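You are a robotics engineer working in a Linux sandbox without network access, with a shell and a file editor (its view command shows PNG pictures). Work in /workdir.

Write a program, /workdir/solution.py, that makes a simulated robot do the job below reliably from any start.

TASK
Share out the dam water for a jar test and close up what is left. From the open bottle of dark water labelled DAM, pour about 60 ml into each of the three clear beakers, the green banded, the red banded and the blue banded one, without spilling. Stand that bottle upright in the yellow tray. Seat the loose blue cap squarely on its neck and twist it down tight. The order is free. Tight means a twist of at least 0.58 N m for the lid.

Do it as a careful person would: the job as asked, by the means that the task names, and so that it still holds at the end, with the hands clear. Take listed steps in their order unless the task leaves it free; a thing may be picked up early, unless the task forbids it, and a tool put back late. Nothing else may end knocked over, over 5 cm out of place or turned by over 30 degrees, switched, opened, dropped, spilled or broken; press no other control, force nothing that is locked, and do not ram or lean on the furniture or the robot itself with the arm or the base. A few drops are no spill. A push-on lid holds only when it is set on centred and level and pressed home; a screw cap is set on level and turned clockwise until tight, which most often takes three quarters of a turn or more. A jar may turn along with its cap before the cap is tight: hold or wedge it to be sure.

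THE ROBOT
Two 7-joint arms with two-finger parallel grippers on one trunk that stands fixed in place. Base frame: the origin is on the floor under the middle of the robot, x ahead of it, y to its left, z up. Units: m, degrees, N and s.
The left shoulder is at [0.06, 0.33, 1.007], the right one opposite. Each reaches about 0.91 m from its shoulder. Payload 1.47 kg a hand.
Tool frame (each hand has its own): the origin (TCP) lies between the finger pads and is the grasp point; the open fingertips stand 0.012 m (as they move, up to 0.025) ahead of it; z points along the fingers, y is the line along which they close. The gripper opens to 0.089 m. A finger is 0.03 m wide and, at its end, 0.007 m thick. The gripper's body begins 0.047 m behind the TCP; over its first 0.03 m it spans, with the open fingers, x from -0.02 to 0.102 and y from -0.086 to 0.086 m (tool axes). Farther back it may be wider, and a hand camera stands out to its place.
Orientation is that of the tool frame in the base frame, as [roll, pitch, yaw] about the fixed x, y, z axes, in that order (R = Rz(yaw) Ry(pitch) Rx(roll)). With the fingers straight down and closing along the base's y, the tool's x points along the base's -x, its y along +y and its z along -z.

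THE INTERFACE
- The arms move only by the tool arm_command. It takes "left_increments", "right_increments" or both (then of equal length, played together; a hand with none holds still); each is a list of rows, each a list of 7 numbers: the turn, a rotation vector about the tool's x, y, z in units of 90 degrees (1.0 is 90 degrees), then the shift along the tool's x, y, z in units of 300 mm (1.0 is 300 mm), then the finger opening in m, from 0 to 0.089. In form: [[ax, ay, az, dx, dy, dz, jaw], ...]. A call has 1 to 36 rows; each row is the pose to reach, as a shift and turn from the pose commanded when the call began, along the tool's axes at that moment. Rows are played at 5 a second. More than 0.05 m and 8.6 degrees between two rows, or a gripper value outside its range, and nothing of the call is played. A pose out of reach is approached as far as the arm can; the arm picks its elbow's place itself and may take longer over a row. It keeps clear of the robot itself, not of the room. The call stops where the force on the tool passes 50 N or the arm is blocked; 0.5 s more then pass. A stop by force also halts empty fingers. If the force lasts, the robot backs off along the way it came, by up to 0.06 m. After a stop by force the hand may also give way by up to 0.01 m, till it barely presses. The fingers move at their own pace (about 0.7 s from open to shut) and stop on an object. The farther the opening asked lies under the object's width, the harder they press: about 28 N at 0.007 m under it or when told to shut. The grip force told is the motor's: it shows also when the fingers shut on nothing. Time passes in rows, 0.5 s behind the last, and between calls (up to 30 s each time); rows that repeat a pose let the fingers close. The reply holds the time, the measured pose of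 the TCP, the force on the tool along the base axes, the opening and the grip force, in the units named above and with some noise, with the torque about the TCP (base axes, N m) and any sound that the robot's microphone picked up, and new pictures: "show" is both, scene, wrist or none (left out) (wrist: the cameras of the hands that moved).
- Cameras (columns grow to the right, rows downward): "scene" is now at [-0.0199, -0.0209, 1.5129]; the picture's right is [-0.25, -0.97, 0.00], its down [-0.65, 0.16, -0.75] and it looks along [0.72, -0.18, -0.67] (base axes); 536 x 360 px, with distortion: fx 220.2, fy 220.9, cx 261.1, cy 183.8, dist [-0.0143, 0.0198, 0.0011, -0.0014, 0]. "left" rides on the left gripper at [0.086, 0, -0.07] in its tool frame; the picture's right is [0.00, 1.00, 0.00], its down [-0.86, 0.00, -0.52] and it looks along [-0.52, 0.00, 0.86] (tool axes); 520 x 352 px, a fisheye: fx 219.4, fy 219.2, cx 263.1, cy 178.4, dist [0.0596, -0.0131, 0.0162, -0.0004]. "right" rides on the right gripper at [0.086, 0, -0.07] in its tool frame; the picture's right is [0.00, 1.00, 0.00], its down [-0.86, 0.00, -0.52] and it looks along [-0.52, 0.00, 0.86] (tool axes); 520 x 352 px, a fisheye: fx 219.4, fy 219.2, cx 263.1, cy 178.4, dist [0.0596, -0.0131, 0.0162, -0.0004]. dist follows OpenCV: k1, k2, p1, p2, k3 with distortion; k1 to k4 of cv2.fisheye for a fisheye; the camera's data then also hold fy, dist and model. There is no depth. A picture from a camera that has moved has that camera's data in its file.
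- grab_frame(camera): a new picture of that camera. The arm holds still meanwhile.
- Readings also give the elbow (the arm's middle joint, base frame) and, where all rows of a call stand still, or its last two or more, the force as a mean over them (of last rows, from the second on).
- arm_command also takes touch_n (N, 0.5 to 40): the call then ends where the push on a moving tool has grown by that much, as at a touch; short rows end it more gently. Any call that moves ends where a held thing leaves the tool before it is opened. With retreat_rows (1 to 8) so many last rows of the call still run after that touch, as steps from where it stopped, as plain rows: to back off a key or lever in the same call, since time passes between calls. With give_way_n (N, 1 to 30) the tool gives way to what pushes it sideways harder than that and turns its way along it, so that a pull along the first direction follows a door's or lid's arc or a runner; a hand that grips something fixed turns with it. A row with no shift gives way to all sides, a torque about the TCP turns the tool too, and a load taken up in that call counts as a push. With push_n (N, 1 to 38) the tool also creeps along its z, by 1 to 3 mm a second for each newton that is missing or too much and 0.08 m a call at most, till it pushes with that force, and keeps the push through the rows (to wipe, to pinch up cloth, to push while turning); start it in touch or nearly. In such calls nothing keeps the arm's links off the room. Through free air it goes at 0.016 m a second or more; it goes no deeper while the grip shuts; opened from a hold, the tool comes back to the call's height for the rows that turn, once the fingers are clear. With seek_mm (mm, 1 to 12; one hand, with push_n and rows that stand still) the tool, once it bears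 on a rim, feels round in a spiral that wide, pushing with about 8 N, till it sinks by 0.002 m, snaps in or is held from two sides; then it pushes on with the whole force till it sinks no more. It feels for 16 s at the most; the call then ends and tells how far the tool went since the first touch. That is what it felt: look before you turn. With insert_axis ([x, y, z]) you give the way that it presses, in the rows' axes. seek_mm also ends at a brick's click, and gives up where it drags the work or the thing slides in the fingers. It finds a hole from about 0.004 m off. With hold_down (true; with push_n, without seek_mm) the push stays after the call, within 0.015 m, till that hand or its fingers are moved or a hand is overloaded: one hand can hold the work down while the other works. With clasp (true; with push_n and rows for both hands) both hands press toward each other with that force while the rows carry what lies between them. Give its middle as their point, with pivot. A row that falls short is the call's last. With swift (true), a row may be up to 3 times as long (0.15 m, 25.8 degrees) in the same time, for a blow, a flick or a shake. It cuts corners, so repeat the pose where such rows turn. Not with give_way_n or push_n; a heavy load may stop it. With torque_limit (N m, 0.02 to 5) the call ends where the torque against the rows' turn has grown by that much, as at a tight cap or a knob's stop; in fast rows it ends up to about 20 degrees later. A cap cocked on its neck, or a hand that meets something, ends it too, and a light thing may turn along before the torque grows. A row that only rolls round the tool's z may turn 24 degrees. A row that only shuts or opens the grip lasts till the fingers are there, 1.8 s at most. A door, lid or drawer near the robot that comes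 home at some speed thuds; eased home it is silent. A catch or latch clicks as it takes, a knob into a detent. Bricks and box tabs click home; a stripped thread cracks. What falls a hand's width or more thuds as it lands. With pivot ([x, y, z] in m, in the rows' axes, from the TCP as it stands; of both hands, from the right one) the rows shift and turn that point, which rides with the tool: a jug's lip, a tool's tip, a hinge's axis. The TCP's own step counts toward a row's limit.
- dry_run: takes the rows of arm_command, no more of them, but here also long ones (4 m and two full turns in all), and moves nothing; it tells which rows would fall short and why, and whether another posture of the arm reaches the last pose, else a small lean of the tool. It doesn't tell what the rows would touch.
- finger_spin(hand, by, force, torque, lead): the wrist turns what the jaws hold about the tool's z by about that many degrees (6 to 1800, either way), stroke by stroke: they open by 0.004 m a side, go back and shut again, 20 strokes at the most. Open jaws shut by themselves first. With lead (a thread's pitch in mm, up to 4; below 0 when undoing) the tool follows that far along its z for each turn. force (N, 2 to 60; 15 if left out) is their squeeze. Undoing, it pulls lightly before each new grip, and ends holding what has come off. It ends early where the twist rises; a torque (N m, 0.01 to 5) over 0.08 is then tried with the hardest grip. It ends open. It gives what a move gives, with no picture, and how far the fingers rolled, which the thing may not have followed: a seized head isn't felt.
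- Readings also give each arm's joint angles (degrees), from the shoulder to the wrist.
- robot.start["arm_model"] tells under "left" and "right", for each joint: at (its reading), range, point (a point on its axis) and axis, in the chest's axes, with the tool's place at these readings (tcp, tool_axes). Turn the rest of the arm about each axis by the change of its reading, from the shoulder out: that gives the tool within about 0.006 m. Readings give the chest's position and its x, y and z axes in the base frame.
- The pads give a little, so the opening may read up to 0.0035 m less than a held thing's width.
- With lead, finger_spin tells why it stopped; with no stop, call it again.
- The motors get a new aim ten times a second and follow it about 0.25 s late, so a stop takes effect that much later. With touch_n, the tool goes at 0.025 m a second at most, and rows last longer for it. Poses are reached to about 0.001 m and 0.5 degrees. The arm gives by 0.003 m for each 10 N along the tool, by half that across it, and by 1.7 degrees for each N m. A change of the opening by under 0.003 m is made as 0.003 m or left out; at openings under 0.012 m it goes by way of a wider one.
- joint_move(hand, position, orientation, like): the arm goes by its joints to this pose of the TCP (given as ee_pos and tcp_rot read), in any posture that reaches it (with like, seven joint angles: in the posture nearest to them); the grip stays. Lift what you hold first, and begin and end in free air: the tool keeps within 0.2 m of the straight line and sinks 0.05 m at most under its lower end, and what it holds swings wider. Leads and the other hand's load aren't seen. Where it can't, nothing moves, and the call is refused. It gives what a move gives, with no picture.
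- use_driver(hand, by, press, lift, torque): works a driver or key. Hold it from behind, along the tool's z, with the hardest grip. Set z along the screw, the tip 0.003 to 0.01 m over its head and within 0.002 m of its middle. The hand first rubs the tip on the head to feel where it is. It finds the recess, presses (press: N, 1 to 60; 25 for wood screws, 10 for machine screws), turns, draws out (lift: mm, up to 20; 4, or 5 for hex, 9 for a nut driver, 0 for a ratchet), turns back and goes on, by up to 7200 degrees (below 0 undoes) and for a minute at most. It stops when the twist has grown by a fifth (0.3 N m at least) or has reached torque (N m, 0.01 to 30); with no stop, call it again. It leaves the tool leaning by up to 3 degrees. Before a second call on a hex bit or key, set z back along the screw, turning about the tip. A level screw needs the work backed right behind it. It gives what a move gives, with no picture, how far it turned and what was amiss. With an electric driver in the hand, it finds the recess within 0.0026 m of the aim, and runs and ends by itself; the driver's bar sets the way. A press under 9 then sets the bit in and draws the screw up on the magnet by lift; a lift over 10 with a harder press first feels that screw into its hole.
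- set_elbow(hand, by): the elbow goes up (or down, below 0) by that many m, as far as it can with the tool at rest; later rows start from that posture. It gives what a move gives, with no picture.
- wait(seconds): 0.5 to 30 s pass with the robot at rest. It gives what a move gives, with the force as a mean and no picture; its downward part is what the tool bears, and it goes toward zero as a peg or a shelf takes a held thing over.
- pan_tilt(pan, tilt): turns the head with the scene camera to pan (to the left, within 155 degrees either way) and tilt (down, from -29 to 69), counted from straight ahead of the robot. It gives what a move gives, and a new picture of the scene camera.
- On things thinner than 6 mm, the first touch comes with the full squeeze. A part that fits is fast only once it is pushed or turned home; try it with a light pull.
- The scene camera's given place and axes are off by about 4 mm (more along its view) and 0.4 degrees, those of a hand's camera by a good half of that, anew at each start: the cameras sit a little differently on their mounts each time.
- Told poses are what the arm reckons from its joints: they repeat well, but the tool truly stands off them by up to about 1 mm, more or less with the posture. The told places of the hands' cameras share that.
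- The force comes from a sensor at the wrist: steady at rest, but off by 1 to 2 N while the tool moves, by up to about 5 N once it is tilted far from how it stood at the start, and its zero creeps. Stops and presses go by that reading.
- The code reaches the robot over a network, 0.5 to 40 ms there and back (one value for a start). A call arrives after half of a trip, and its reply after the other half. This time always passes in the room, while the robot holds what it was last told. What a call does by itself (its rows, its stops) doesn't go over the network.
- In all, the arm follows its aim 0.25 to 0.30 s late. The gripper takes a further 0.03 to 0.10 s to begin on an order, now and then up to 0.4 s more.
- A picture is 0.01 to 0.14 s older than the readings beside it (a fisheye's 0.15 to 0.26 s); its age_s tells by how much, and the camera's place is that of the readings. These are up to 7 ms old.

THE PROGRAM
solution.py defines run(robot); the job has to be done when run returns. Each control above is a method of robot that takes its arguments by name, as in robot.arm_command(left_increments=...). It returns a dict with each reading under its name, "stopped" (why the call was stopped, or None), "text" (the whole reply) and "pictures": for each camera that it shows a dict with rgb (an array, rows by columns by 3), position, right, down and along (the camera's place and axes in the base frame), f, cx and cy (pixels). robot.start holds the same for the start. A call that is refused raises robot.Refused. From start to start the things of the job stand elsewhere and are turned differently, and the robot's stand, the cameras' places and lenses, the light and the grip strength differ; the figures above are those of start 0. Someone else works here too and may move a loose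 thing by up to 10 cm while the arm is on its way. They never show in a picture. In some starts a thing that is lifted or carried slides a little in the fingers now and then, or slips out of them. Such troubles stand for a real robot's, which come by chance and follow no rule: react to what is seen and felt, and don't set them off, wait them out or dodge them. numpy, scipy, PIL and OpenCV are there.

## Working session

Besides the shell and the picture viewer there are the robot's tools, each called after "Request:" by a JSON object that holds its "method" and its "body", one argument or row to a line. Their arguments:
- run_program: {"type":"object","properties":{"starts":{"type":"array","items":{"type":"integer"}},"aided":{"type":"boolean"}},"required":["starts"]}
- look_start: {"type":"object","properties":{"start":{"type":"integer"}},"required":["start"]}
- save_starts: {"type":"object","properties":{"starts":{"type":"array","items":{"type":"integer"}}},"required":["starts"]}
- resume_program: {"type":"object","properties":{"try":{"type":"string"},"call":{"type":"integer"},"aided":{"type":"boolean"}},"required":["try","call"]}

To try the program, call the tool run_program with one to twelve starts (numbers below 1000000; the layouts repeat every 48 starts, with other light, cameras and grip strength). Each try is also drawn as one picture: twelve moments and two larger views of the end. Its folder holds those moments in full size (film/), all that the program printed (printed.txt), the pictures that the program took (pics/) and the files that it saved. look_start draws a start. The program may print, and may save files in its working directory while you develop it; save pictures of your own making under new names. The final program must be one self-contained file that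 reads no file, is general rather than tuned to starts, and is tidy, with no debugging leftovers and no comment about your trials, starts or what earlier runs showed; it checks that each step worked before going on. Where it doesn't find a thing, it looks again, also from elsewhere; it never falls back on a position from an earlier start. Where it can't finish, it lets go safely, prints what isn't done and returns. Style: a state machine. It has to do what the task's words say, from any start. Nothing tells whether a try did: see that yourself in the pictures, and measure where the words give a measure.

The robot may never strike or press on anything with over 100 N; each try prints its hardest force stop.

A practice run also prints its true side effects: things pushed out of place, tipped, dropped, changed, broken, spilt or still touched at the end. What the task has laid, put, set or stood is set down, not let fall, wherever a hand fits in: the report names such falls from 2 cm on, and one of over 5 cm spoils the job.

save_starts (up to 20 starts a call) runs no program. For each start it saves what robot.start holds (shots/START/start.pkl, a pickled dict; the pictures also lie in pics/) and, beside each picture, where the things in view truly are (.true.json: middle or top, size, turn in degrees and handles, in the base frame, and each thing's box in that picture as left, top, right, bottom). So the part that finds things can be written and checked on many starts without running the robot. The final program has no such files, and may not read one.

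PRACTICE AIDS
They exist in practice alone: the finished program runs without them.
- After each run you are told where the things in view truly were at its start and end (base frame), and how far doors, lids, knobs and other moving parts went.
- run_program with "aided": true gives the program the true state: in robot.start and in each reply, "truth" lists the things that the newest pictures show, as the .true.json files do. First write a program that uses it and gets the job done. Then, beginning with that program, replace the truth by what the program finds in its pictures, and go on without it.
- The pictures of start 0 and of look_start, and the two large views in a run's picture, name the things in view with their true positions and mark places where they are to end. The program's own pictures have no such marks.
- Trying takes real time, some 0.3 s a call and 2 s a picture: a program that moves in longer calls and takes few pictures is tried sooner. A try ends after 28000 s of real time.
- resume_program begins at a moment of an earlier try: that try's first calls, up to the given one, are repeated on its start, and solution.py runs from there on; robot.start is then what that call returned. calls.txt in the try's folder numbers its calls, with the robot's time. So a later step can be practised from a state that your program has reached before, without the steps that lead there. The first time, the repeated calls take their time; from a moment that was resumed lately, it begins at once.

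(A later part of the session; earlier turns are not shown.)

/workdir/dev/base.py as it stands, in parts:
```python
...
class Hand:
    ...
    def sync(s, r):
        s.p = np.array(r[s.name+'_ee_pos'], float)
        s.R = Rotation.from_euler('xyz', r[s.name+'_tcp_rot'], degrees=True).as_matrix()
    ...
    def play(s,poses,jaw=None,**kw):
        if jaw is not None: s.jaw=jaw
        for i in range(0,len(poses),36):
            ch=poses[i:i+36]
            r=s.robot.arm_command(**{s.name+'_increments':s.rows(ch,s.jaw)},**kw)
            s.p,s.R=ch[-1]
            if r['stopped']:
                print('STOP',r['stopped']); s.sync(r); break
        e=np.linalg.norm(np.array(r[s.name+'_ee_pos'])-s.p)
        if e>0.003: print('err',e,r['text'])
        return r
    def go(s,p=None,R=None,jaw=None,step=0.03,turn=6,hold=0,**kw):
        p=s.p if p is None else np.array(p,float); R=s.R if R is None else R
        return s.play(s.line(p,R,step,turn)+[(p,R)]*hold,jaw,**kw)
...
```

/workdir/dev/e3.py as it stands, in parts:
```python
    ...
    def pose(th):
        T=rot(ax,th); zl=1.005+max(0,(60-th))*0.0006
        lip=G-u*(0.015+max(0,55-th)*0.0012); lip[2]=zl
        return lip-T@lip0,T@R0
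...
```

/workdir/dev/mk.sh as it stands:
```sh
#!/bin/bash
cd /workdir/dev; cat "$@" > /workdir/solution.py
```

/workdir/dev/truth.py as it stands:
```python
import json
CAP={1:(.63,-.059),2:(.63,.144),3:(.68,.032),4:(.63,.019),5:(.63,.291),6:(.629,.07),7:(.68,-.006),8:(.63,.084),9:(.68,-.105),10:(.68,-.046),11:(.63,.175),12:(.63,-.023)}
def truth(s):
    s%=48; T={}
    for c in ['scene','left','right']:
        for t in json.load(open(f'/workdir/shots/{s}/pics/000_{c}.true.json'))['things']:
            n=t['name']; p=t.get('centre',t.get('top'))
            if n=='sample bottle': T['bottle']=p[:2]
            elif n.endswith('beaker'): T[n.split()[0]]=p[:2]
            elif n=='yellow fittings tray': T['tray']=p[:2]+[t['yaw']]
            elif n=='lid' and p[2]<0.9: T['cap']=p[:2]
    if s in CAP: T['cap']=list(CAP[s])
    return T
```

View /tmp/m.png

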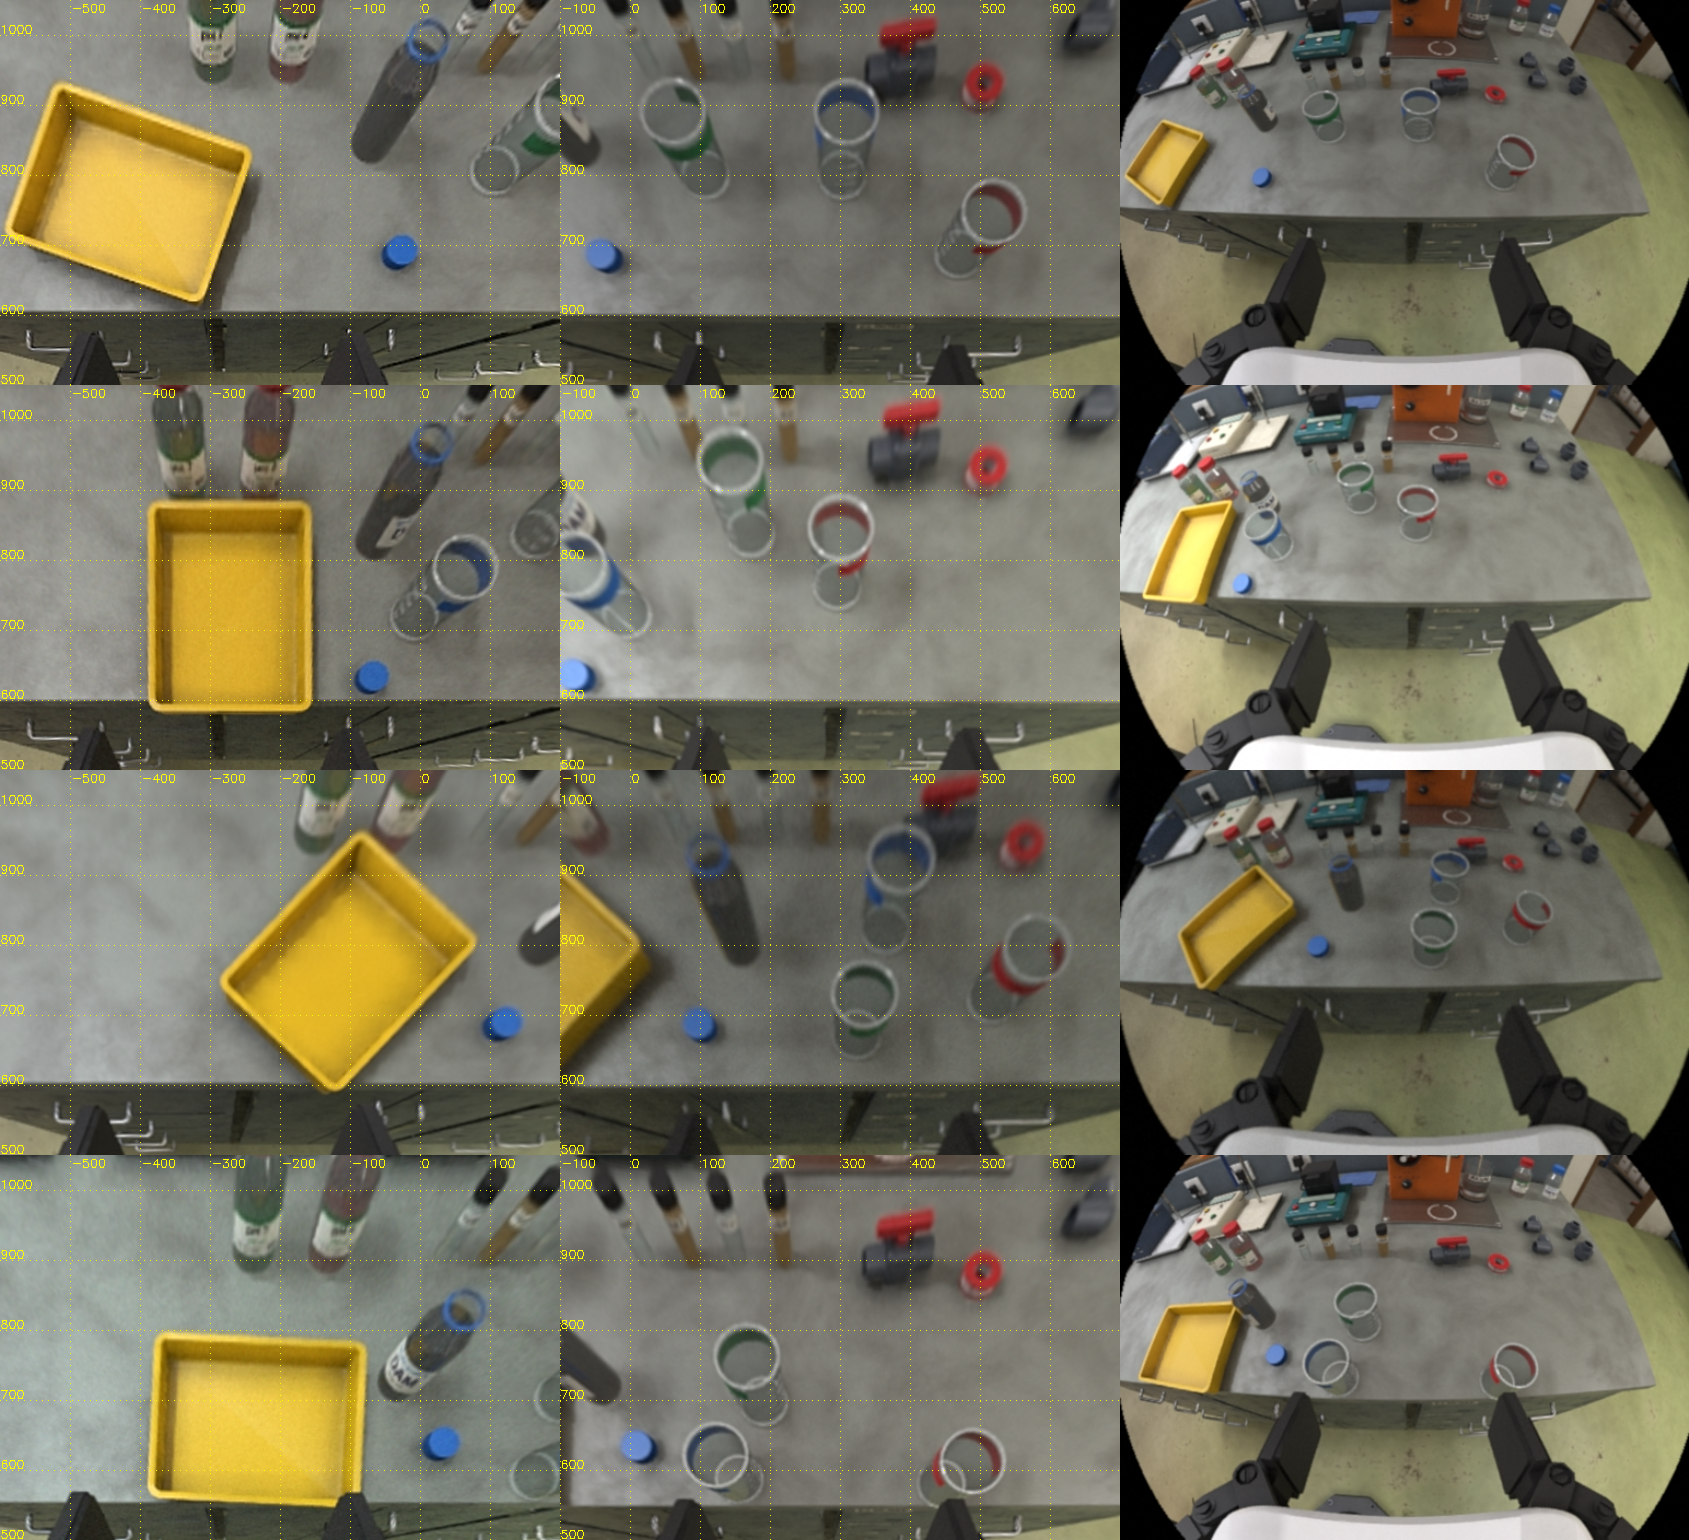

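```bash
cd /workdir/dev && cat > p0_head.py <<'E'
"""Share out the dam water into three beakers, cap the bottle and stand it in the tray.

The job is a state machine (class Job).  Things are found in the hand cameras' pictures as
circles of known size, every move is first played through on a model of the arm, and each
share is measured by the water's edge in the beaker while it is poured.

Units: metres, degrees, newtons, millilitres.  Places are in the robot's base frame.
"""
import itertools
import math
from collections import namedtuple

import cv2
import numpy as np
from scipy.ndimage import gaussian_filter1d
from scipy.optimize import least_squares
from scipy.spatial.transform import Rotation

# The job
SHARE = 60.0
TIGHT = 0.58
BEAKERS = ('green', 'red', 'blue')

# The bench and the things on it; heights count from a thing's foot
BENCH = 0.88
WORK_DEPTH = 0.305          # the strip behind the front edge that is free of other equipment
BOTTLE_R, SHOULDER_H = 0.030, 0.093
RING_R, RING_H = 0.021, 0.116
NECK_R, MOUTH_H = 0.0175, 0.133
CAP_R, CAP_H = 0.021, 0.016
SEATED_H, CLOSED_H = 0.123, 0.120   # the cap's lower edge when set on and when screwed home
BEAKER_R, BEAKER_H = 0.036, 0.090
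RIM_R, RIM_H, BAND_H = 0.0352, 0.089, 0.072
WATER_R, WATER_FLOOR = 0.0336, 0.0024
TRAY_HALF, TRAY_H, TRAY_FLOOR = np.array([0.13, 0.10]), 0.04, 0.003

# The hands
OPEN = 0.089
FINGERTIP = 0.024
UP = np.array([0.0, 0.0, 1.0])


# --------------------------------------------------------------------------- geometry

Pose = namedtuple('Pose', 'p R')


def turn(axis, degrees):
    """The rotation matrix about a unit axis."""
    return Rotation.from_rotvec(np.asarray(axis, float) * math.radians(degrees)).as_matrix()


def heading(degrees):
    """The level unit vector that points so many degrees left of straight ahead."""
    return np.array([math.cos(math.radians(degrees)), math.sin(math.radians(degrees)), 0.0])


def tool_frame(yaw, dip):
    """Tool axes with the fingers along a heading, dipped below level, the camera on top."""
    level = np.array([[0.0, 0.0, 1.0], [0.0, -1.0, 0.0], [1.0, 0.0, 0.0]])
    return turn(UP, yaw) @ turn([0, 1, 0], dip) @ level


def above(place, height):
    """The point at a height over the bench."""
    return np.array([place[0], place[1], BENCH + height])


def apart(a, b):
    """The level distance between two places."""
    return math.hypot(a[0] - b[0], a[1] - b[1])


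def shifted(pose, by):
    return Pose(pose.p + by, pose.R)


def between(a, b, step, swing):
    """Poses from a (left out) to b, at most `step` metres and `swing` degrees apart."""
    spin = Rotation.from_matrix(a.R.T @ b.R).as_rotvec()
    count = max(1, math.ceil(max(np.linalg.norm(b.p - a.p) / step,
                                 math.degrees(np.linalg.norm(spin)) / swing) - 1e-6))
    parts = np.arange(1, count + 1) / count
    turns = Rotation.from_rotvec(parts[:, None] * spin).as_matrix()
    return [Pose(a.p + (b.p - a.p) * t, a.R @ r) for t, r in zip(parts, turns)]
E
cat > p1_vision.py <<'E'


# --------------------------------------------------------------------------- seeing

Circle = namedtuple('Circle', 'centre radius support')


class View:
    """One picture, as maps of brightness and colour that are read at points of the room."""

    def __init__(self, picture, hidden=()):
        self.pic = picture
        self.eye = np.asarray(picture['position'], float)
        rgb = picture['rgb'].astype(np.float32) + 1.0
        tint = (rgb / rgb.mean(2, keepdims=True)).reshape(-1, 3)
        grey = (np.abs(tint - 1).max(1) < 0.13) & (rgb.mean(2).ravel() > 45)
        if grey.sum() > 1000:
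            rgb = rgb / np.median(tint[grey], 0)
        r, g, b = rgb.transpose(2, 0, 1)
        scale = rgb.max(2) + 25
        self.maps = {'light': np.log(rgb.mean(2) + 12),
                     'plain': rgb.mean(2) / 255,
                     'blue': (b - 0.75 * r - 0.25 * g) / scale,
                     'green': (g - np.maximum(r, b)) / scale,
                     'red': (r - g - np.abs(g - b)) / scale,
                     'yellow': (np.minimum(r, 1.3 * g) - b - 0.5 * np.abs(r - 1.3 * g)) / scale}
        blind = self._blind_spots(hidden)
        for values in self.maps.values():
            values[blind] = np.nan

    def _blind_spots(self, hidden):
        """Pixels outside the lens's circle or behind the given balls (x, y, z, radius)."""
        pic = self.pic
        rows, columns = np.indices(pic['rgb'].shape[:2])
        rays = np.stack([(columns - pic['cx']) / pic['f'], (rows - pic['cy']) / pic['fy']], -1)
        blind = np.zeros(rows.shape, np.uint8)
        if pic['model'] == 'fisheye':
            blind[np.linalg.norm(rays, axis=-1) > 1.14] = 1
        for *centre, radius in hidden:
            sight = np.array(centre) - self.eye
            length = np.linalg.norm(sight)
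            if length < 1.2 * radius or sight @ pic['along'] < 0:
                continue
            across = np.linalg.svd(sight[None])[2][1:] * radius / math.sqrt(1 - (radius / length) ** 2)
            outline = self.pixels(centre + spokes(16)[:, :2] @ across)
            cv2.fillConvexPoly(blind, np.clip(outline, -2000, 2000).astype(np.int32), 1)
        return blind > 0

    def pixels(self, points):
        pic, k = self.pic, self.pic['dist']
        d = np.asarray(points, float) - self.eye
        x, y, z = d @ pic['right'], d @ pic['down'], d @ pic['along']
        if pic['model'] == 'fisheye':
            r = np.maximum(np.hypot(x, y), 1e-9)
            t = np.arctan2(r, z)
            s = t * np.polyval([k[3], k[2], k[1], k[0], 1], np.minimum(t, 1.5) ** 2) / r
            u, v = x * s, y * s
        else:
            x, y = x / np.maximum(z, 1e-3), y / np.maximum(z, 1e-3)
            r2 = np.minimum(x * x + y * y, 4.0)
            s = np.polyval([k[4], k[1], k[0], 1], r2)
            u = x * s + 2 * k[2] * x * y + k[3] * (r2 + 2 * x * x)
            v = y * s + k[2] * (r2 + 2 * y * y) + 2 * k[3] * x * y
        return np.stack([pic['cx'] + pic['f'] * u, pic['cy'] + pic['fy'] * v], -1)

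    def read(self, name, points):
        """A map's values at a two-dimensional array of points; NaN where they are not seen."""
        where = np.clip(self.pixels(points), -99, 9999).astype(np.float32)
        return cv2.remap(self.maps[name], where[..., 0], where[..., 1], cv2.INTER_LINEAR,
                         borderMode=cv2.BORDER_CONSTANT, borderValue=float('nan'))


def spokes(count):
    """Level unit vectors evenly round the compass."""
    angles = np.arange(count) * 2 * math.pi / count
    return np.stack([np.cos(angles), np.sin(angles), np.zeros(count)], -1)


def grid(box, cell, height):
    """Points that cover a box (x from, x to, y from, y to) at a height over the bench."""
    x, y = np.meshgrid(np.arange(box[0], box[1], cell), np.arange(box[2], box[3], cell), indexing='ij')
    return np.stack([x, y, np.full(x.shape, BENCH + height)], -1)


def around(place, reach):
    return place[0] - reach, place[0] + reach, place[1] - reach, place[1] + reach


# How a round thing shows from above: the map, the height of its top, the radius at which the
# map stands out, the radii at which it does not, and the contrast that counts in full.
Mark = namedtuple('Mark', 'map height on off contrast')
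MARKS = {'beaker': Mark('light', RIM_H, RIM_R, (RIM_R - 0.0055, RIM_R + 0.0055), 0.10),
         'bottle': Mark('blue', RING_H, 0.019, (0.009, 0.028), 0.10),
         'cap': Mark('blue', CAP_H, 0.015, (0.034,), 0.20),
         'closed': Mark('blue', CLOSED_H + CAP_H, 0.015, (0.034,), 0.20)}


def find_marks(view, mark, box, least=0.5, most=8):
    """Places in a box where a mark shows, best first, each with its score from 0 to 1."""
    cell, pad = 0.002, 24
    points = grid(np.add(box, np.array([-1, 1, -1, 1]) * pad * cell), cell, mark.height)
    values = view.read(mark.map, points)
    rows, columns = np.array(values.shape) - 2 * pad

    def at(offset):
        i, j = np.round(offset[:2] / cell).astype(int) + pad
        return values[i:i + rows, j:j + columns]

    total, seen = np.zeros((rows, columns), np.float32), np.zeros((rows, columns), np.float32)
    for spoke in spokes(32):
        rise = at(spoke * mark.on) - np.max([at(spoke * r) for r in mark.off], 0)
        seen += np.isfinite(rise)
        total += np.nan_to_num(np.clip(rise / mark.contrast, -0.3, 1))
    score = total / np.maximum(seen, 22)
    found = []
    while len(found) < most and score.max() > least:
        i, j = np.unravel_index(score.argmax(), score.shape)
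        found.append((points[i + pad, j + pad, :2], float(score[i, j])))
        score[max(i - 14, 0):i + 15, max(j - 14, 0):j + 15] = 0
    return found


def trace(view, name, points, outward, reach, least, ridge=False):
    """How far outward of each point the map falls off (or has a ridge); NaN where it doesn't."""
    pixel = np.linalg.norm(points.mean(0) - view.eye) / view.pic['f']
    step = min(pixel / 3, 0.0003)
    blur = max(pixel, 0.0011 if ridge else 0.0) / step
    pad = int(3 * blur) + 1
    count = int(reach / step) + pad
    offsets = np.arange(-count, count + 1) * step
    profile = view.read(name, points[:, None] + offsets[:, None] * outward[:, None])
    order = 2 if ridge else 1
    response = -gaussian_filter1d(profile, blur, order=order, truncate=3) * blur ** order * 2.5
    response = np.nan_to_num(response[:, pad:-pad], nan=-1.0)
    best = response.argmax(1)
    inner = np.clip(best, 1, response.shape[1] - 2)
    a, b, c = (response[np.arange(len(best)), inner + k] for k in (-1, 0, 1))
    good = (best == inner) & (b > least) & (a > 0) & (c > 0)
    fine = 0.5 * (a - c) / np.minimum(a - 2 * b + c, -1e-9)
    return np.where(good, offsets[inner + pad] + fine * step, np.nan)


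def fit_circle(outward, offsets, slack, firm=(0.02, 0.02, 0.002)):
    """The shift (x, y) and growth of a circle that explain radial offsets, and the share that fit."""
    seen = np.isfinite(offsets)
    design, offsets = np.c_[outward[seen, :2], np.ones(seen.sum())], offsets[seen]
    if len(offsets) < 8:
        return np.zeros(3), 0.0
    picks = np.random.default_rng(0).integers(len(offsets), size=(120, 3))
    prior = np.diag((slack / np.array(firm)) ** 2)
    some = design[picks].transpose(0, 2, 1)
    tries = np.linalg.solve(some @ design[picks] + 0.1 * prior, some @ offsets[picks][..., None])[..., 0]
    fit = tries[np.minimum(np.abs(tries @ design.T - offsets), 2 * slack).sum(1).argmin()]
    for _ in range(6):
        weight = np.maximum(1 - ((design @ fit - offsets) / (2.5 * slack)) ** 2, 0) ** 2
        fit = np.linalg.solve(design.T * weight @ design + prior, design.T * weight @ offsets)
    return fit, float((np.abs(design @ fit - offsets) < 1.5 * slack).sum() / len(outward))


def fit_rim(view, place):
    """A beaker's bright rim near a place."""
    out, centre, radius = spokes(96), above(place, RIM_H), RIM_R
    slack = max(0.0004, 0.5 * np.linalg.norm(centre - view.eye) / view.pic['f'])
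    for reach in (0.006, 0.003):
        offsets = trace(view, 'light', centre + out * radius, out, reach, 0.04, ridge=True)
        fit, support = fit_circle(out, offsets, slack)
        centre, radius = centre + [fit[0], fit[1], 0], radius + fit[2]
    return Circle(centre, radius, support)


def fit_blue(view, place, low, high):
    """The outline of an upright blue drum as wide as the cap, between two heights."""
    out, centre, radius = spokes(96), above(place, high), CAP_R
    slack = max(0.0003, 0.5 * np.linalg.norm(centre - view.eye) / view.pic['f'])
    for reach in (0.007, 0.003):
        edge = centre + out * radius
        edge[((view.eye - edge) * out).sum(1) > 0, 2] = BENCH + low
        fit, support = fit_circle(out, trace(view, 'blue', edge, out, reach, 0.06), slack)
        centre, radius = centre + [fit[0], fit[1], 0], radius + fit[2]
    return Circle(centre, radius, support)


def band_colour(view, place):
    """The colour of the band of a beaker at a place, or None."""
    band = np.stack([above(place, BAND_H + dz) + spokes(48) * RIM_R for dz in (-0.004, 0.0, 0.004)])
    shares = {}
    for colour, least in zip(BEAKERS, (0.08, 0.12, 0.15)):
        values = view.read(colour, band)
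        shares[colour] = (values > least).sum() / max(np.isfinite(values).sum(), 60)
    colour = max(shares, key=shares.get)
    return colour if shares[colour] > 0.2 else None


Sighting = namedtuple('Sighting', 'place worth')


def sighting(view, circle, score):
    """A thing's place; it is worth more the clearer and the nearer it was seen."""
    return Sighting(circle.centre[:2], score * circle.support / np.linalg.norm(circle.centre - view.eye))


def see_beakers(view, box):
    """Sightings of the beakers in a box, by colour."""
    found = {}
    for place, score in find_marks(view, MARKS['beaker'], box, least=0.4):
        rim = fit_rim(view, place)
        colour = band_colour(view, rim.centre)
        if colour and colour not in found and rim.support > 0.45 and abs(rim.radius - RIM_R) < 0.003:
            found[colour] = sighting(view, rim, score)
    return found


def see_blue(view, box, kind):
    """A sighting of the open bottle's neck ring, the loose cap or the closed bottle, or None."""
    low, high = {'bottle': (RING_H - 0.001, RING_H + 0.001), 'cap': (0.0, CAP_H),
                 'closed': (RING_H - 0.001, CLOSED_H + CAP_H)}[kind]
    for place, score in find_marks(view, MARKS[kind], box, least=0.45, most=4):
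        outline = fit_blue(view, place, low, high)
        middle = view.read('blue', outline.centre + spokes(12) * np.array([0.003, 0.009])[:, None, None])
        solid = (middle > 0.15).mean() > 0.7
        if solid != (kind == 'bottle') and outline.support > 0.45 and abs(outline.radius - CAP_R) < 0.0028:
            return sighting(view, outline, score)
    return None


def see_tray(views, box):
    """The yellow tray's middle (x, y) and turn, and the share of its area and border that fit."""
    cell, border = 0.005, 0.02
    box = np.add(box, (-0.15, 0.15, -0.15, 0.15))
    votes = 0
    for view in views:
        yellow = np.minimum(*(view.read('yellow', grid(box, cell, h)) for h in (0.0, TRAY_H)))
        votes = votes + np.where(np.isnan(yellow), 0.0, np.where(yellow > 0.25, 1.0, -0.6))
    votes = np.clip(votes, -1, 1).astype(np.float32)
    local = grid(around((0, 0), 0.1925), cell, 0.0) + [cell / 2, cell / 2, 0]
    best = (None, 0.0)
    for yaw in range(0, 180, 4):
        beyond = (np.abs(local @ turn(UP, yaw))[..., :2] - TRAY_HALF).max(-1)
        shape = np.where(beyond < 0, 1.0, np.where(beyond < border, -1.0, 0.0)).astype(np.float32)
        score = cv2.filter2D(votes, -1, shape / np.abs(shape).sum(), borderType=cv2.BORDER_CONSTANT)
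        i, j = np.unravel_index(score.argmax(), score.shape)
        if score[i, j] > best[1]:
            best = (np.array([box[0] + i * cell, box[2] + j * cell, yaw]), float(score[i, j]))
    return best


def see_bench_edge(views):
    """How far ahead the bench's light top begins."""
    points = grid((0.42, 0.76, -0.6, 0.6), 0.004, 0.0)
    rise = 0
    for view in views:
        light = view.read('light', points)
        steps = light[4:] - light[:-4]
        rise = rise + np.nansum(np.clip(steps, -0.25, 0.25), 1)
    return float(points[2 + gaussian_filter1d(rise, 1.0).argmax(), 0, 0])
E
cat > t_survey.py <<'E'
import json,glob,sys,time
from truth import truth
for f in ('p0_head.py','p1_vision.py'): exec(open('/workdir/dev/'+f).read())
def load(f):
    f=f[:-4] if f.endswith('.png') else f
    p=json.load(open(f+'.json'))
    for k in ('position','right','down','along','dist'): p[k]=np.array(p[k],float)
    p['rgb']=cv2.imread(f+'.png')[:,:,::-1].copy(); return p
if __name__=='__main__':
  for s in range(1,13):
    d=f'/workdir/runs/009_start{s}/pics/'; T=truth(s); t0=time.time()
    V=[View(load(sorted(glob.glob(d+f'*_{c}.png'))[-1])) for c in ('left','right')]
    e=see_bench_edge(V); box=(e,e+0.33,-0.8,0.8); o=f'{s:2d} e={e:.3f}'
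    for v in V:
        F=see_beakers(v,box)
        for k in ('bottle','cap','closed'):
            x=see_blue(v,box,k)
            if x: F[k]=x
        o+=' |'+''.join(' %s %.0f(%.1f)'%(k[:2],1000*apart(F[k].place,T.get(k,(0,0))),F[k].worth) for k in F)
    tr,sc=see_tray(V,box); print(o,'| tray %.0f %.0f %.2f'%(1000*apart(tr,T['tray']),(tr[2]-T['tray'][2]+90)%180-90,sc),'%.1fs'%(time.time()-t0))
E
python3 t_survey.py
```

```text
 1 e=0.548 | gr 4(1.4) re 6(0.5) bo 4(1.6) ca 2(1.2) | re 2(2.1) bl 2(2.4) gr 1(2.2) bo 2(2.7) ca 1(1.7) | tray 3 2 0.88 0.5s
 2 e=0.552 | gr 4(1.6) bl 6(0.9) bo 2(2.4) ca 3(1.9) | bl 1(2.3) re 1(2.8) gr 1(1.5) | tray 5 1 0.88 0.5s
 3 e=0.604 | gr 6(1.6) bl 6(1.1) bo 6(1.9) ca 6(1.2) cl 780(0.8) | re 4(2.3) bl 3(2.1) gr 2(2.0) bo 4(1.3) ca 1(1.2) | tray 9 1 0.85 0.4s
 4 e=0.548 | gr 13(1.5) re 19(0.5) ca 6(1.2) | bl 3(2.5) re 4(2.2) gr 5(2.3) bo 5(2.2) ca 5(1.6) | tray 8 -1 0.84 0.5s
 5 e=0.556 | bl 4(2.6) gr 4(1.8) re 6(0.9) bo 2(2.5) ca 4(1.7) | re 6(2.3) gr 6(1.5) bl 7(0.9) | tray 8 1 0.82 0.5s
 6 e=0.596 | bl 6(2.0) gr 9(1.4) re 11(1.0) bo 6(1.6) ca 4(2.0) | re 3(2.3) gr 3(1.9) bl 2(1.6) bo 3(1.0) ca 3(1.0) | tray 9 0 0.80 0.5s
 7 e=0.600 | gr 5(1.4) bl 3(1.4) re 4(0.7) bo 3(2.0) ca 3(0.9) | re 2(2.2) bl 2(2.3) gr 2(1.6) ca 3(1.3) | tray 8 2 0.84 0.4s
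 8 e=0.548 | gr 6(1.7) bl 4(2.0) re 5(0.6) bo 6(2.3) ca 4(1.9) | re 1(2.7) gr 2(2.0) bl 2(2.2) bo 4(1.2) ca 3(1.0) | tray 0 -1 0.88 0.5s
 9 e=0.600 | gr 5(0.8) bl 6(0.6) | gr 3(2.4) bl 7(1.9) re 8(1.7) bo 4(2.0) ca 3(1.6) | tray 8 -1 0.80 0.5s
10 e=0.604 | gr 4(0.8) bl 4(0.8) bo 3(1.4) ca 3(1.1) | bl 7(2.6) gr 10(1.9) re 9(1.8) bo 11(2.0) ca 10(1.4) | tray 8 -1 0.86 0.5s
11 e=0.552 | bl 9(1.7) gr 8(2.0) re 17(0.8) bo 4(2.3) ca 6(1.7) | re 2(2.3) bl 4(2.1) gr 6(1.6) bo 7(0.8) ca 6(1.0) | tray 7 0 0.85 0.5s
12 e=0.552 | bl 4(1.6) gr 4(1.4) bo 4(2.2) ca 5(1.0) | re 4(2.6) gr 4(2.4) bl 4(2.7) bo 5(1.7) ca 6(1.9) | tray 6 1 0.84 0.5s
```

```bash
cd /workdir/dev && sed -n 1,16p ../runs/008_start0/calls.txt | tr '\n' ';'; cat > e6.py <<'E'
def run(robot):
    H=Hand(robot,'right'); H.jaw=0.03
    B=np.array([0.628,-0.1712,0.88]); hc=0.0231
    H.go(B+UP*(0.133+hc+0.004),tool_frame(20,90),step=0.01)
    for d in ([0,-.0015],[0,-.0025],[0,-.0035],[0,-0.005],[0,.0025],[0,.0035],[.0025,0],[-.0025,0],[.0035,0],[-.0035,0]):
        o=np.array([*d,0])
        H.go(B+o+UP*(0.133+hc+0.004),step=0.005)
        r=H.go(B+o+UP*(0.133+hc-0.016),step=0.002,touch_n=4)
        a=r['right_ee_pos'][2]-hc-0.88
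        r=H.go(hold=5,push_n=6); H.sync(r)
        print('RES',d,'%.4f %.4f'%(a,r['right_ee_pos'][2]-hc-0.88),r['right_mean force'],r['right_moment'],np.round(np.array(r['right_ee_pos'][:2])-B[:2],4))
        if a>0.128:
            r=H.go(hold=5,push_n=8,seek_mm=5); H.sync(r)
            print('RES  seek','%.4f'%(r['right_ee_pos'][2]-hc-0.88),np.round(np.array(r['right_ee_pos'][:2])-B[:2],4),r['t'],r['stopped'],r['text'].split('\n')[-1][:200])
        r=H.go([H.p[0],H.p[1],0.88+0.133+hc+0.004],tool_frame(20,90),step=0.003,hold=2); print('RES   up',r['right_mean force'],r['right_width'])
    robot.grab_frame(camera='right')
E
./mk.sh base.py e6.py; sed -i "s/print('STOP',r\['stopped'\]); //" ../solution.py
```

```text
1 3.1 s joint_move;2 5.5 s joint_move;3 7.4 s arm_command;4 9.9 s arm_command;5 10.6 s arm_command;6 12.5 s arm_command;7 14.8 s arm_command;8 18.2 s arm_command;9 20.5 s arm_command;10 22.6 s arm_command;11 25.9 s arm_command;12 25.9 s grab_frame;13 27.5 s arm_command;14 27.5 s grab_frame;15 30.1 s arm_command;16 30.1 s grab_frame;
```

Request:
{"method": "resume_program", "body": {
  "try": "runs/008_start0",
  "call": 12,
  "aided": true
}}

```text
start 0: the program ran to its end; ended at 109 s after 43 calls; force stops 0; side effects: bottle dam is still touched; bottle dam/cap is still touched; picture: runs/010_start0/film.png
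truly, at the start (base frame, m): sample bottle middle [0.628, -0.172, 0.946], turned 33.0 degrees; green banded beaker middle [0.624, -0.388, 0.925], turned -125.0 degrees; red banded beaker middle [0.732, -0.562, 0.925], turned -106.0 degrees; blue banded beaker middle [0.73, -0.247, 0.925], turned 15.0 degrees; yellow fittings tray top [0.69, 0.178, 0.883], turned -101.0 degrees; lid middle [0.63, -0.088, 0.888], turned 0.0 degrees
truly, at the end (base frame, m): sample bottle middle [0.627, -0.173, 0.95], turned 40.0 degrees; green banded beaker middle [0.624, -0.388, 0.925], turned -125.0 degrees; red banded beaker middle [0.732, -0.562, 0.925], turned -106.0 degrees; blue banded beaker middle [0.73, -0.247, 0.925], turned 15.0 degrees; yellow fittings tray top [0.69, 0.178, 0.883], turned -101.0 degrees; lid middle [0.626, -0.173, 1.015], turned -57.0 degrees; sample vial middle [0.9, -0.16, 0.922], turned -90.0 degrees; sample vial middle [0.9, -0.225, 0.922], turned -90.0 degrees; sample vial middle [0.9, -0.095, 0.922], turned -90.0 degrees; sample vial middle [0.9, -0.03, 0.922], turned -90.0 degrees; ball valve handle middle [0.88, -0.38, 0.94], turned to -0.0 degrees (shut 0.0, open 90.0); ball valve middle [0.88, -0.38, 0.902], turned -80.0 degrees; fittings tray middle [0.69, 0.178, 0.9], turned -101.0 degrees; pH four buffer bottle middle [0.9, 0.067, 0.946], turned -90.0 degrees; lid middle [0.9, 0.067, 1.008], turned -90.0 degrees; thread tape middle [0.87, -0.5, 0.888], turned 139.0 degrees
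truly, parts that move: ball valve handle turns from 0 (shut) to 90 (open) degrees: -0 at the start, -0 to -0 on the way, -0 at the end
force: 27.9
left_joint angles: [63.7, 57.6, -27.9, 96.7, 12.1, -51.2, 17.0]
left_elbow: [0.202, 0.097, 1.1249]
right_ee_pos: [0.6306, -0.1712, 1.0321]
right_tcp_rot: [-179.9, 0.2, 20.0]
right_ft_force: [-0.5, 2.5, -9.0]
right_mean force: [0.01, 2.35, -8.23]
right_moment: [0.11, -0.18, -0.02]
right_width: 0.0409
right_finger_force: 28.0
right_joint angles: [-9.1, 27.4, 34.6, 74.2, -15.2, 83.1, 4.4]
right_elbow: [0.236, -0.3279, 1.2469]
right joints allow a turn about the tool's z of: [180.0, -190.0]
chest position: [0.0002, 0.0001, 1.0071]
chest axes: [[1.0, 0.0, -0.0001], [0.0, 1.0, 0.0], [0.0001, 0.0, 1.0]]
head pan, tilt: [-14.3, 41.8]
RES   up [0.01, 2.35, -8.23] 0.0409
err 0.007955501241279578 t: 102.9
left_ee_pos: [0.6275, -0.1729, 0.9331]
left_tcp_rot: [-175.7, -84.7, -39.6]
left_ft_force: [-4.2, -2.7, 7.0]
left_moment: [0.15, -0.22, 0.04]
left_width: 0.0577
left_finger_force: 27.8
left_joint angles: [64.1, 57.8, -28.0, 96.7, 12.5, -51.7, 16.7]
left_elbow: [0.2008, 0.0959, 1.1239]
right_ee_pos: [0.6268, -0.173, 1.0327]
right_tcp_rot: [180.0, -0.2, 19.8]
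right_ft_force: [4.4, 2.5, -9.6]
right_moment: [0.09, -0.24, -0.03]
right_width: 0.0409
right_finger_force: 28.1
right_joint angles: [-10.0, 25.9, 34.8, 76.4, -14.6, 81.9, 4.3]
right_elbow: [0.229, -0.3293, 1.252]
right joints allow a turn about the tool's z of: [180.0, -190.0]
chest position: [0.0001, 0.0001, 1.0071]
chest axes: [[1.0, 0.0, 0.0], [0.0, 1.0, 0.0], [0.0, 0.0, 1.0]]
head pan, tilt: [-14.3, 41.8]
RES [-0.0035, 0] 0.1237 0.1236 [2.48, 0.97, 5.28] [0.09, -0.02, -0.01] [-0.0023 -0.0011]
err 0.00993277403347101 t: 108.8
left_ee_pos: [0.6263, -0.1731, 0.9306]
left_tcp_rot: [-176.1, -84.7, -39.2]
left_ft_force: [-3.7, -1.9, 4.9]
left_mean force: [-3.6, -1.81, 4.79]
left_moment: [-0.01, 0.06, 0.1]
left_width: 0.0577
left_finger_force: 27.6
left_joint angles: [64.1, 57.9, -27.9, 96.8, 12.5, -52.0, 16.7]
left_elbow: [0.2009, 0.095, 1.123]
right_ee_pos: [0.6256, -0.1731, 1.0302]
right_tcp_rot: [179.9, 0.0, 20.2]
right_ft_force: [3.9, 1.3, -7.2]
right_mean force: [3.9, 1.41, -7.19]
right_moment: [0.15, -0.41, -0.02]
right_width: 0.0409
right_finger_force: 28.1
right_joint angles: [-9.8, 25.7, 34.5, 76.8, -14.5, 81.7, 3.9]
right_elbow: [0.2288, -0.3288, 1.2522]
right joints allow a turn about the tool's z of: [180.0, -190.0]
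chest position: [0.0002, 0.0001, 1.0071]
chest axes: [[1.0, 0.0, -0.0001], [0.0, 1.0, 0.0], [0.0001, 0.0, 1.0]]
head pan, tilt: [-14.3, 41.8]
RES   up [3.9, 1.41, -7.19] 0.0409
```

```bash
cd /workdir/runs/010_start0; grep RES printed.txt; cd ../../dev; sed -i "s/print('err',e,r\['text'\])/print('err',round(e,4))/; s/print('STOP',r\['stopped'\]); //" base.py
```

```text
RES [0, -0.0015] 0.1331 0.1234 [0.19, 0.73, 1.98] [-0.02, -0.03, 0.01] [-0.0004 -0.0012]
RES  seek 0.1238 [ 0.0039 -0.001 ] 47.9 None head pan, tilt: [-14.3, 41.8]
RES   up [-4.94, 4.4, -5.61] 0.0412
RES [0, -0.0025] 0.1235 0.1234 [-0.54, -0.13, 5.36] [0.31, 0.46, -0.04] [ 0.0008 -0.0042]
RES   up [-0.57, 0.37, -9.46] 0.0412
RES [0, -0.0035] 0.1235 0.1236 [-0.32, -0.31, 5.42] [0.03, 0.01, 0.0] [ 0.0003 -0.0035]
RES   up [0.67, 0.45, -9.04] 0.0412
RES [0, -0.005] 0.1237 0.1236 [-0.39, 2.02, 5.25] [0.03, -0.03, 0.0] [ 0.0002 -0.0043]
RES   up [0.53, 1.93, -8.47] 0.0412
RES [0, 0.0025] 0.1237 0.1236 [1.57, -3.12, 5.3] [-0.12, -0.03, 0.0] [-0.0001  0.0004]
RES   up [2.41, -2.41, -7.27] 0.0412
RES [0, 0.0035] 0.1236 0.1235 [0.58, -4.32, 5.19] [-0.22, -0.14, -0.03] [0.0003 0.0028]
RES   up [2.22, -3.72, -7.12] 0.0412
RES [0.0025, 0] 0.1236 0.1236 [-1.89, -2.49, 5.34] [-0.22, 0.2, 0.02] [0.0016 0.0015]
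RES   up [0.6, -1.13, -8.87] 0.0412
RES [-0.0025, 0] 0.1235 0.1235 [1.97, -0.28, 5.56] [-0.19, 0.11, -0.01] [-0.0016  0.0007]
RES   up [3.78, 0.2, -7.28] 0.0412
RES [0.0035, 0] 0.1234 0.1234 [-2.31, 1.23, 5.43] [0.06, 0.09, 0.0] [0.0028 0.001 ]
RES   up [0.01, 2.35, -8.23] 0.0409
RES [-0.0035, 0] 0.1237 0.1236 [2.48, 0.97, 5.28] [0.09, -0.02, -0.01] [-0.0023 -0.0011]
RES   up [3.9, 1.41, -7.19] 0.0409
```

```bash
cd /workdir/dev
cat >> p1_vision.py <<'E'


def see_water(view, place):
    """The millilitres in the beaker under the camera: 0 if it is empty, None if that can't be told.

    The rim's size fixes where the beaker stands from the camera; the level is the height at
    which the dark water meets the inner wall.
    """
    rim = fit_rim(view, place)
    if rim.support < 0.2 or abs(rim.radius - RIM_R) > 0.005:
        return None
    foot = view.eye + (rim.centre - view.eye) * RIM_R / rim.radius - UP * RIM_H
    out = spokes(144)
    lever = ((foot + out * WATER_R - view.eye) * out).sum(1)
    out, lever = out[lever > 0.015], lever[lever > 0.015]
    wall = foot + out * WATER_R
    floor = view.read('plain', foot + UP * 0.01 + out * np.array([0.012, 0.018, 0.024])[:, None, None])
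    dry = view.read('plain', wall + UP * np.array([0.045, 0.05, 0.055])[:, None, None])
    if np.isfinite(floor).sum() < 20 or np.isfinite(dry).sum() < 20:
        return None
    contrast = np.nanmedian(dry) - np.nanmedian(floor)
    if contrast < 0.25 * np.nanmedian(dry):
        return 0.0
    level = 0.017
    for reach in (0.014, 0.003):
        drop = view.eye[2] - foot[2] - level
        offsets = trace(view, 'dark', wall + UP * level, out, reach, 0.25 * contrast)
        fit, support = fit_offsets(np.c_[out[:, :2], lever / drop], offsets, 0.0003, (0.0002, 0.0002, 0.02))
        level += fit[2] / (1 + fit[2] / drop)
    if support * len(out) < 20:
        return None
    return max(0.0, float(math.pi * WATER_R ** 2 * (level - WATER_FLOOR) * 1e6))
E
python3 - <<'E'
import re
s=open('p1_vision.py').read()
a=s.index('def fit_circle('); b=s.index('def fit_rim(')
s=s[:a]+'''def fit_offsets(design, offsets, slack, leeway):
    """Three numbers that explain most traced offsets to within `slack`, and the share that fit."""
    count, seen = len(offsets), np.isfinite(offsets)
    design, offsets = design[seen], offsets[seen]
    if len(offsets) < 8:
        return np.zeros(3), 0.0
    picks = np.random.default_rng(0).integers(len(offsets), size=(120, 3))
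    prior = np.diag((slack / np.array(leeway)) ** 2)
    some = design[picks].transpose(0, 2, 1)
    tries = np.linalg.solve(some @ design[picks] + 0.1 * prior, some @ offsets[picks][..., None])[..., 0]
    fit = tries[np.minimum(np.abs(tries @ design.T - offsets), 2 * slack).sum(1).argmin()]
    for _ in range(6):
        weight = np.maximum(1 - ((design @ fit - offsets) / (2.5 * slack)) ** 2, 0) ** 2
        fit = np.linalg.solve(design.T * weight @ design + prior, design.T * weight @ offsets)
    return fit, float((np.abs(design @ fit - offsets) < 1.5 * slack).sum() / count)


def fit_circle(outward, offsets, slack):
    """The shift (x, y) and growth of a circle that explain radial offsets, and the share that fit."""
    return fit_offsets(np.c_[outward[:, :2], np.ones(len(outward))], offsets, slack, (0.02, 0.02, 0.002))


'''+s[b:]
s=s.replace("'plain': rgb.mean(2) / 255,","'dark': 1 - rgb.mean(2) / 255,")
s=s.replace("floor = view.read('plain',","floor = 1 - view.read('dark',").replace("dry = view.read('plain',","dry = 1 - view.read('dark',")
open('p1_vision.py','w').write(s)
E
cat > t_w.py <<'E'
from t_survey import *
for n in ('054','071','093','114'):
    v=View(load(f'/workdir/runs/007_start0/pics/{n}_right')); r=fit_rim(v,(0.624,-0.388)); r=fit_rim(v,r.centre)
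    print(n,v.eye,r,see_water(v,r.centre))
# volume table
def held(t):
    h=np.arange(0.00125,0.133,0.0005)+0.001; r=np.interp(h,[0,0.093,0.115,0.133],[0.0292,0.0292,0.0167,0.0167])
    d=np.clip((0.0167-(0.133-h)/np.tan(np.radians(t)))/r,-1,1)
    return (r*r*(np.arccos(d)-d*np.sqrt(1-d*d))).sum()*0.0005*1e6
print([(t,round(held(t))) for t in range(40,101,3)])
E
python3 t_w.py
```

```text
054 [ 0.5977 -0.4062  1.0447] Circle(centre=array([ 0.62438797, -0.38394442,  0.969     ]), radius=np.float64(0.035256675528078645), support=0.71875) 0.0
071 [ 0.6003 -0.4119  1.0407] Circle(centre=array([ 0.62458552, -0.38373881,  0.969     ]), radius=np.float64(0.03541336213810065), support=0.6666666666666666) 31.04117257904878
093 [ 0.6035 -0.4181  1.0359] Circle(centre=array([ 0.62491885, -0.38400618,  0.969     ]), radius=np.float64(0.035939188049916686), support=0.53125) 142.32974533846485
114 [ 0.6067 -0.4235  1.0291] Circle(centre=array([ 0.62537151, -0.3830164 ,  0.969     ]), radius=np.float64(0.03640617456712388), support=0.4270833333333333) None
[(40, 283), (43, 280), (46, 277), (49, 273), (52, 268), (55, 262), (58, 254), (61, 246), (64, 235), (67, 221), (70, 204), (73, 181), (76, 156), (79, 130), (82, 104), (85, 79), (88, 56), (91, 35), (94, 17), (97, 6), (100, 2)]
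```

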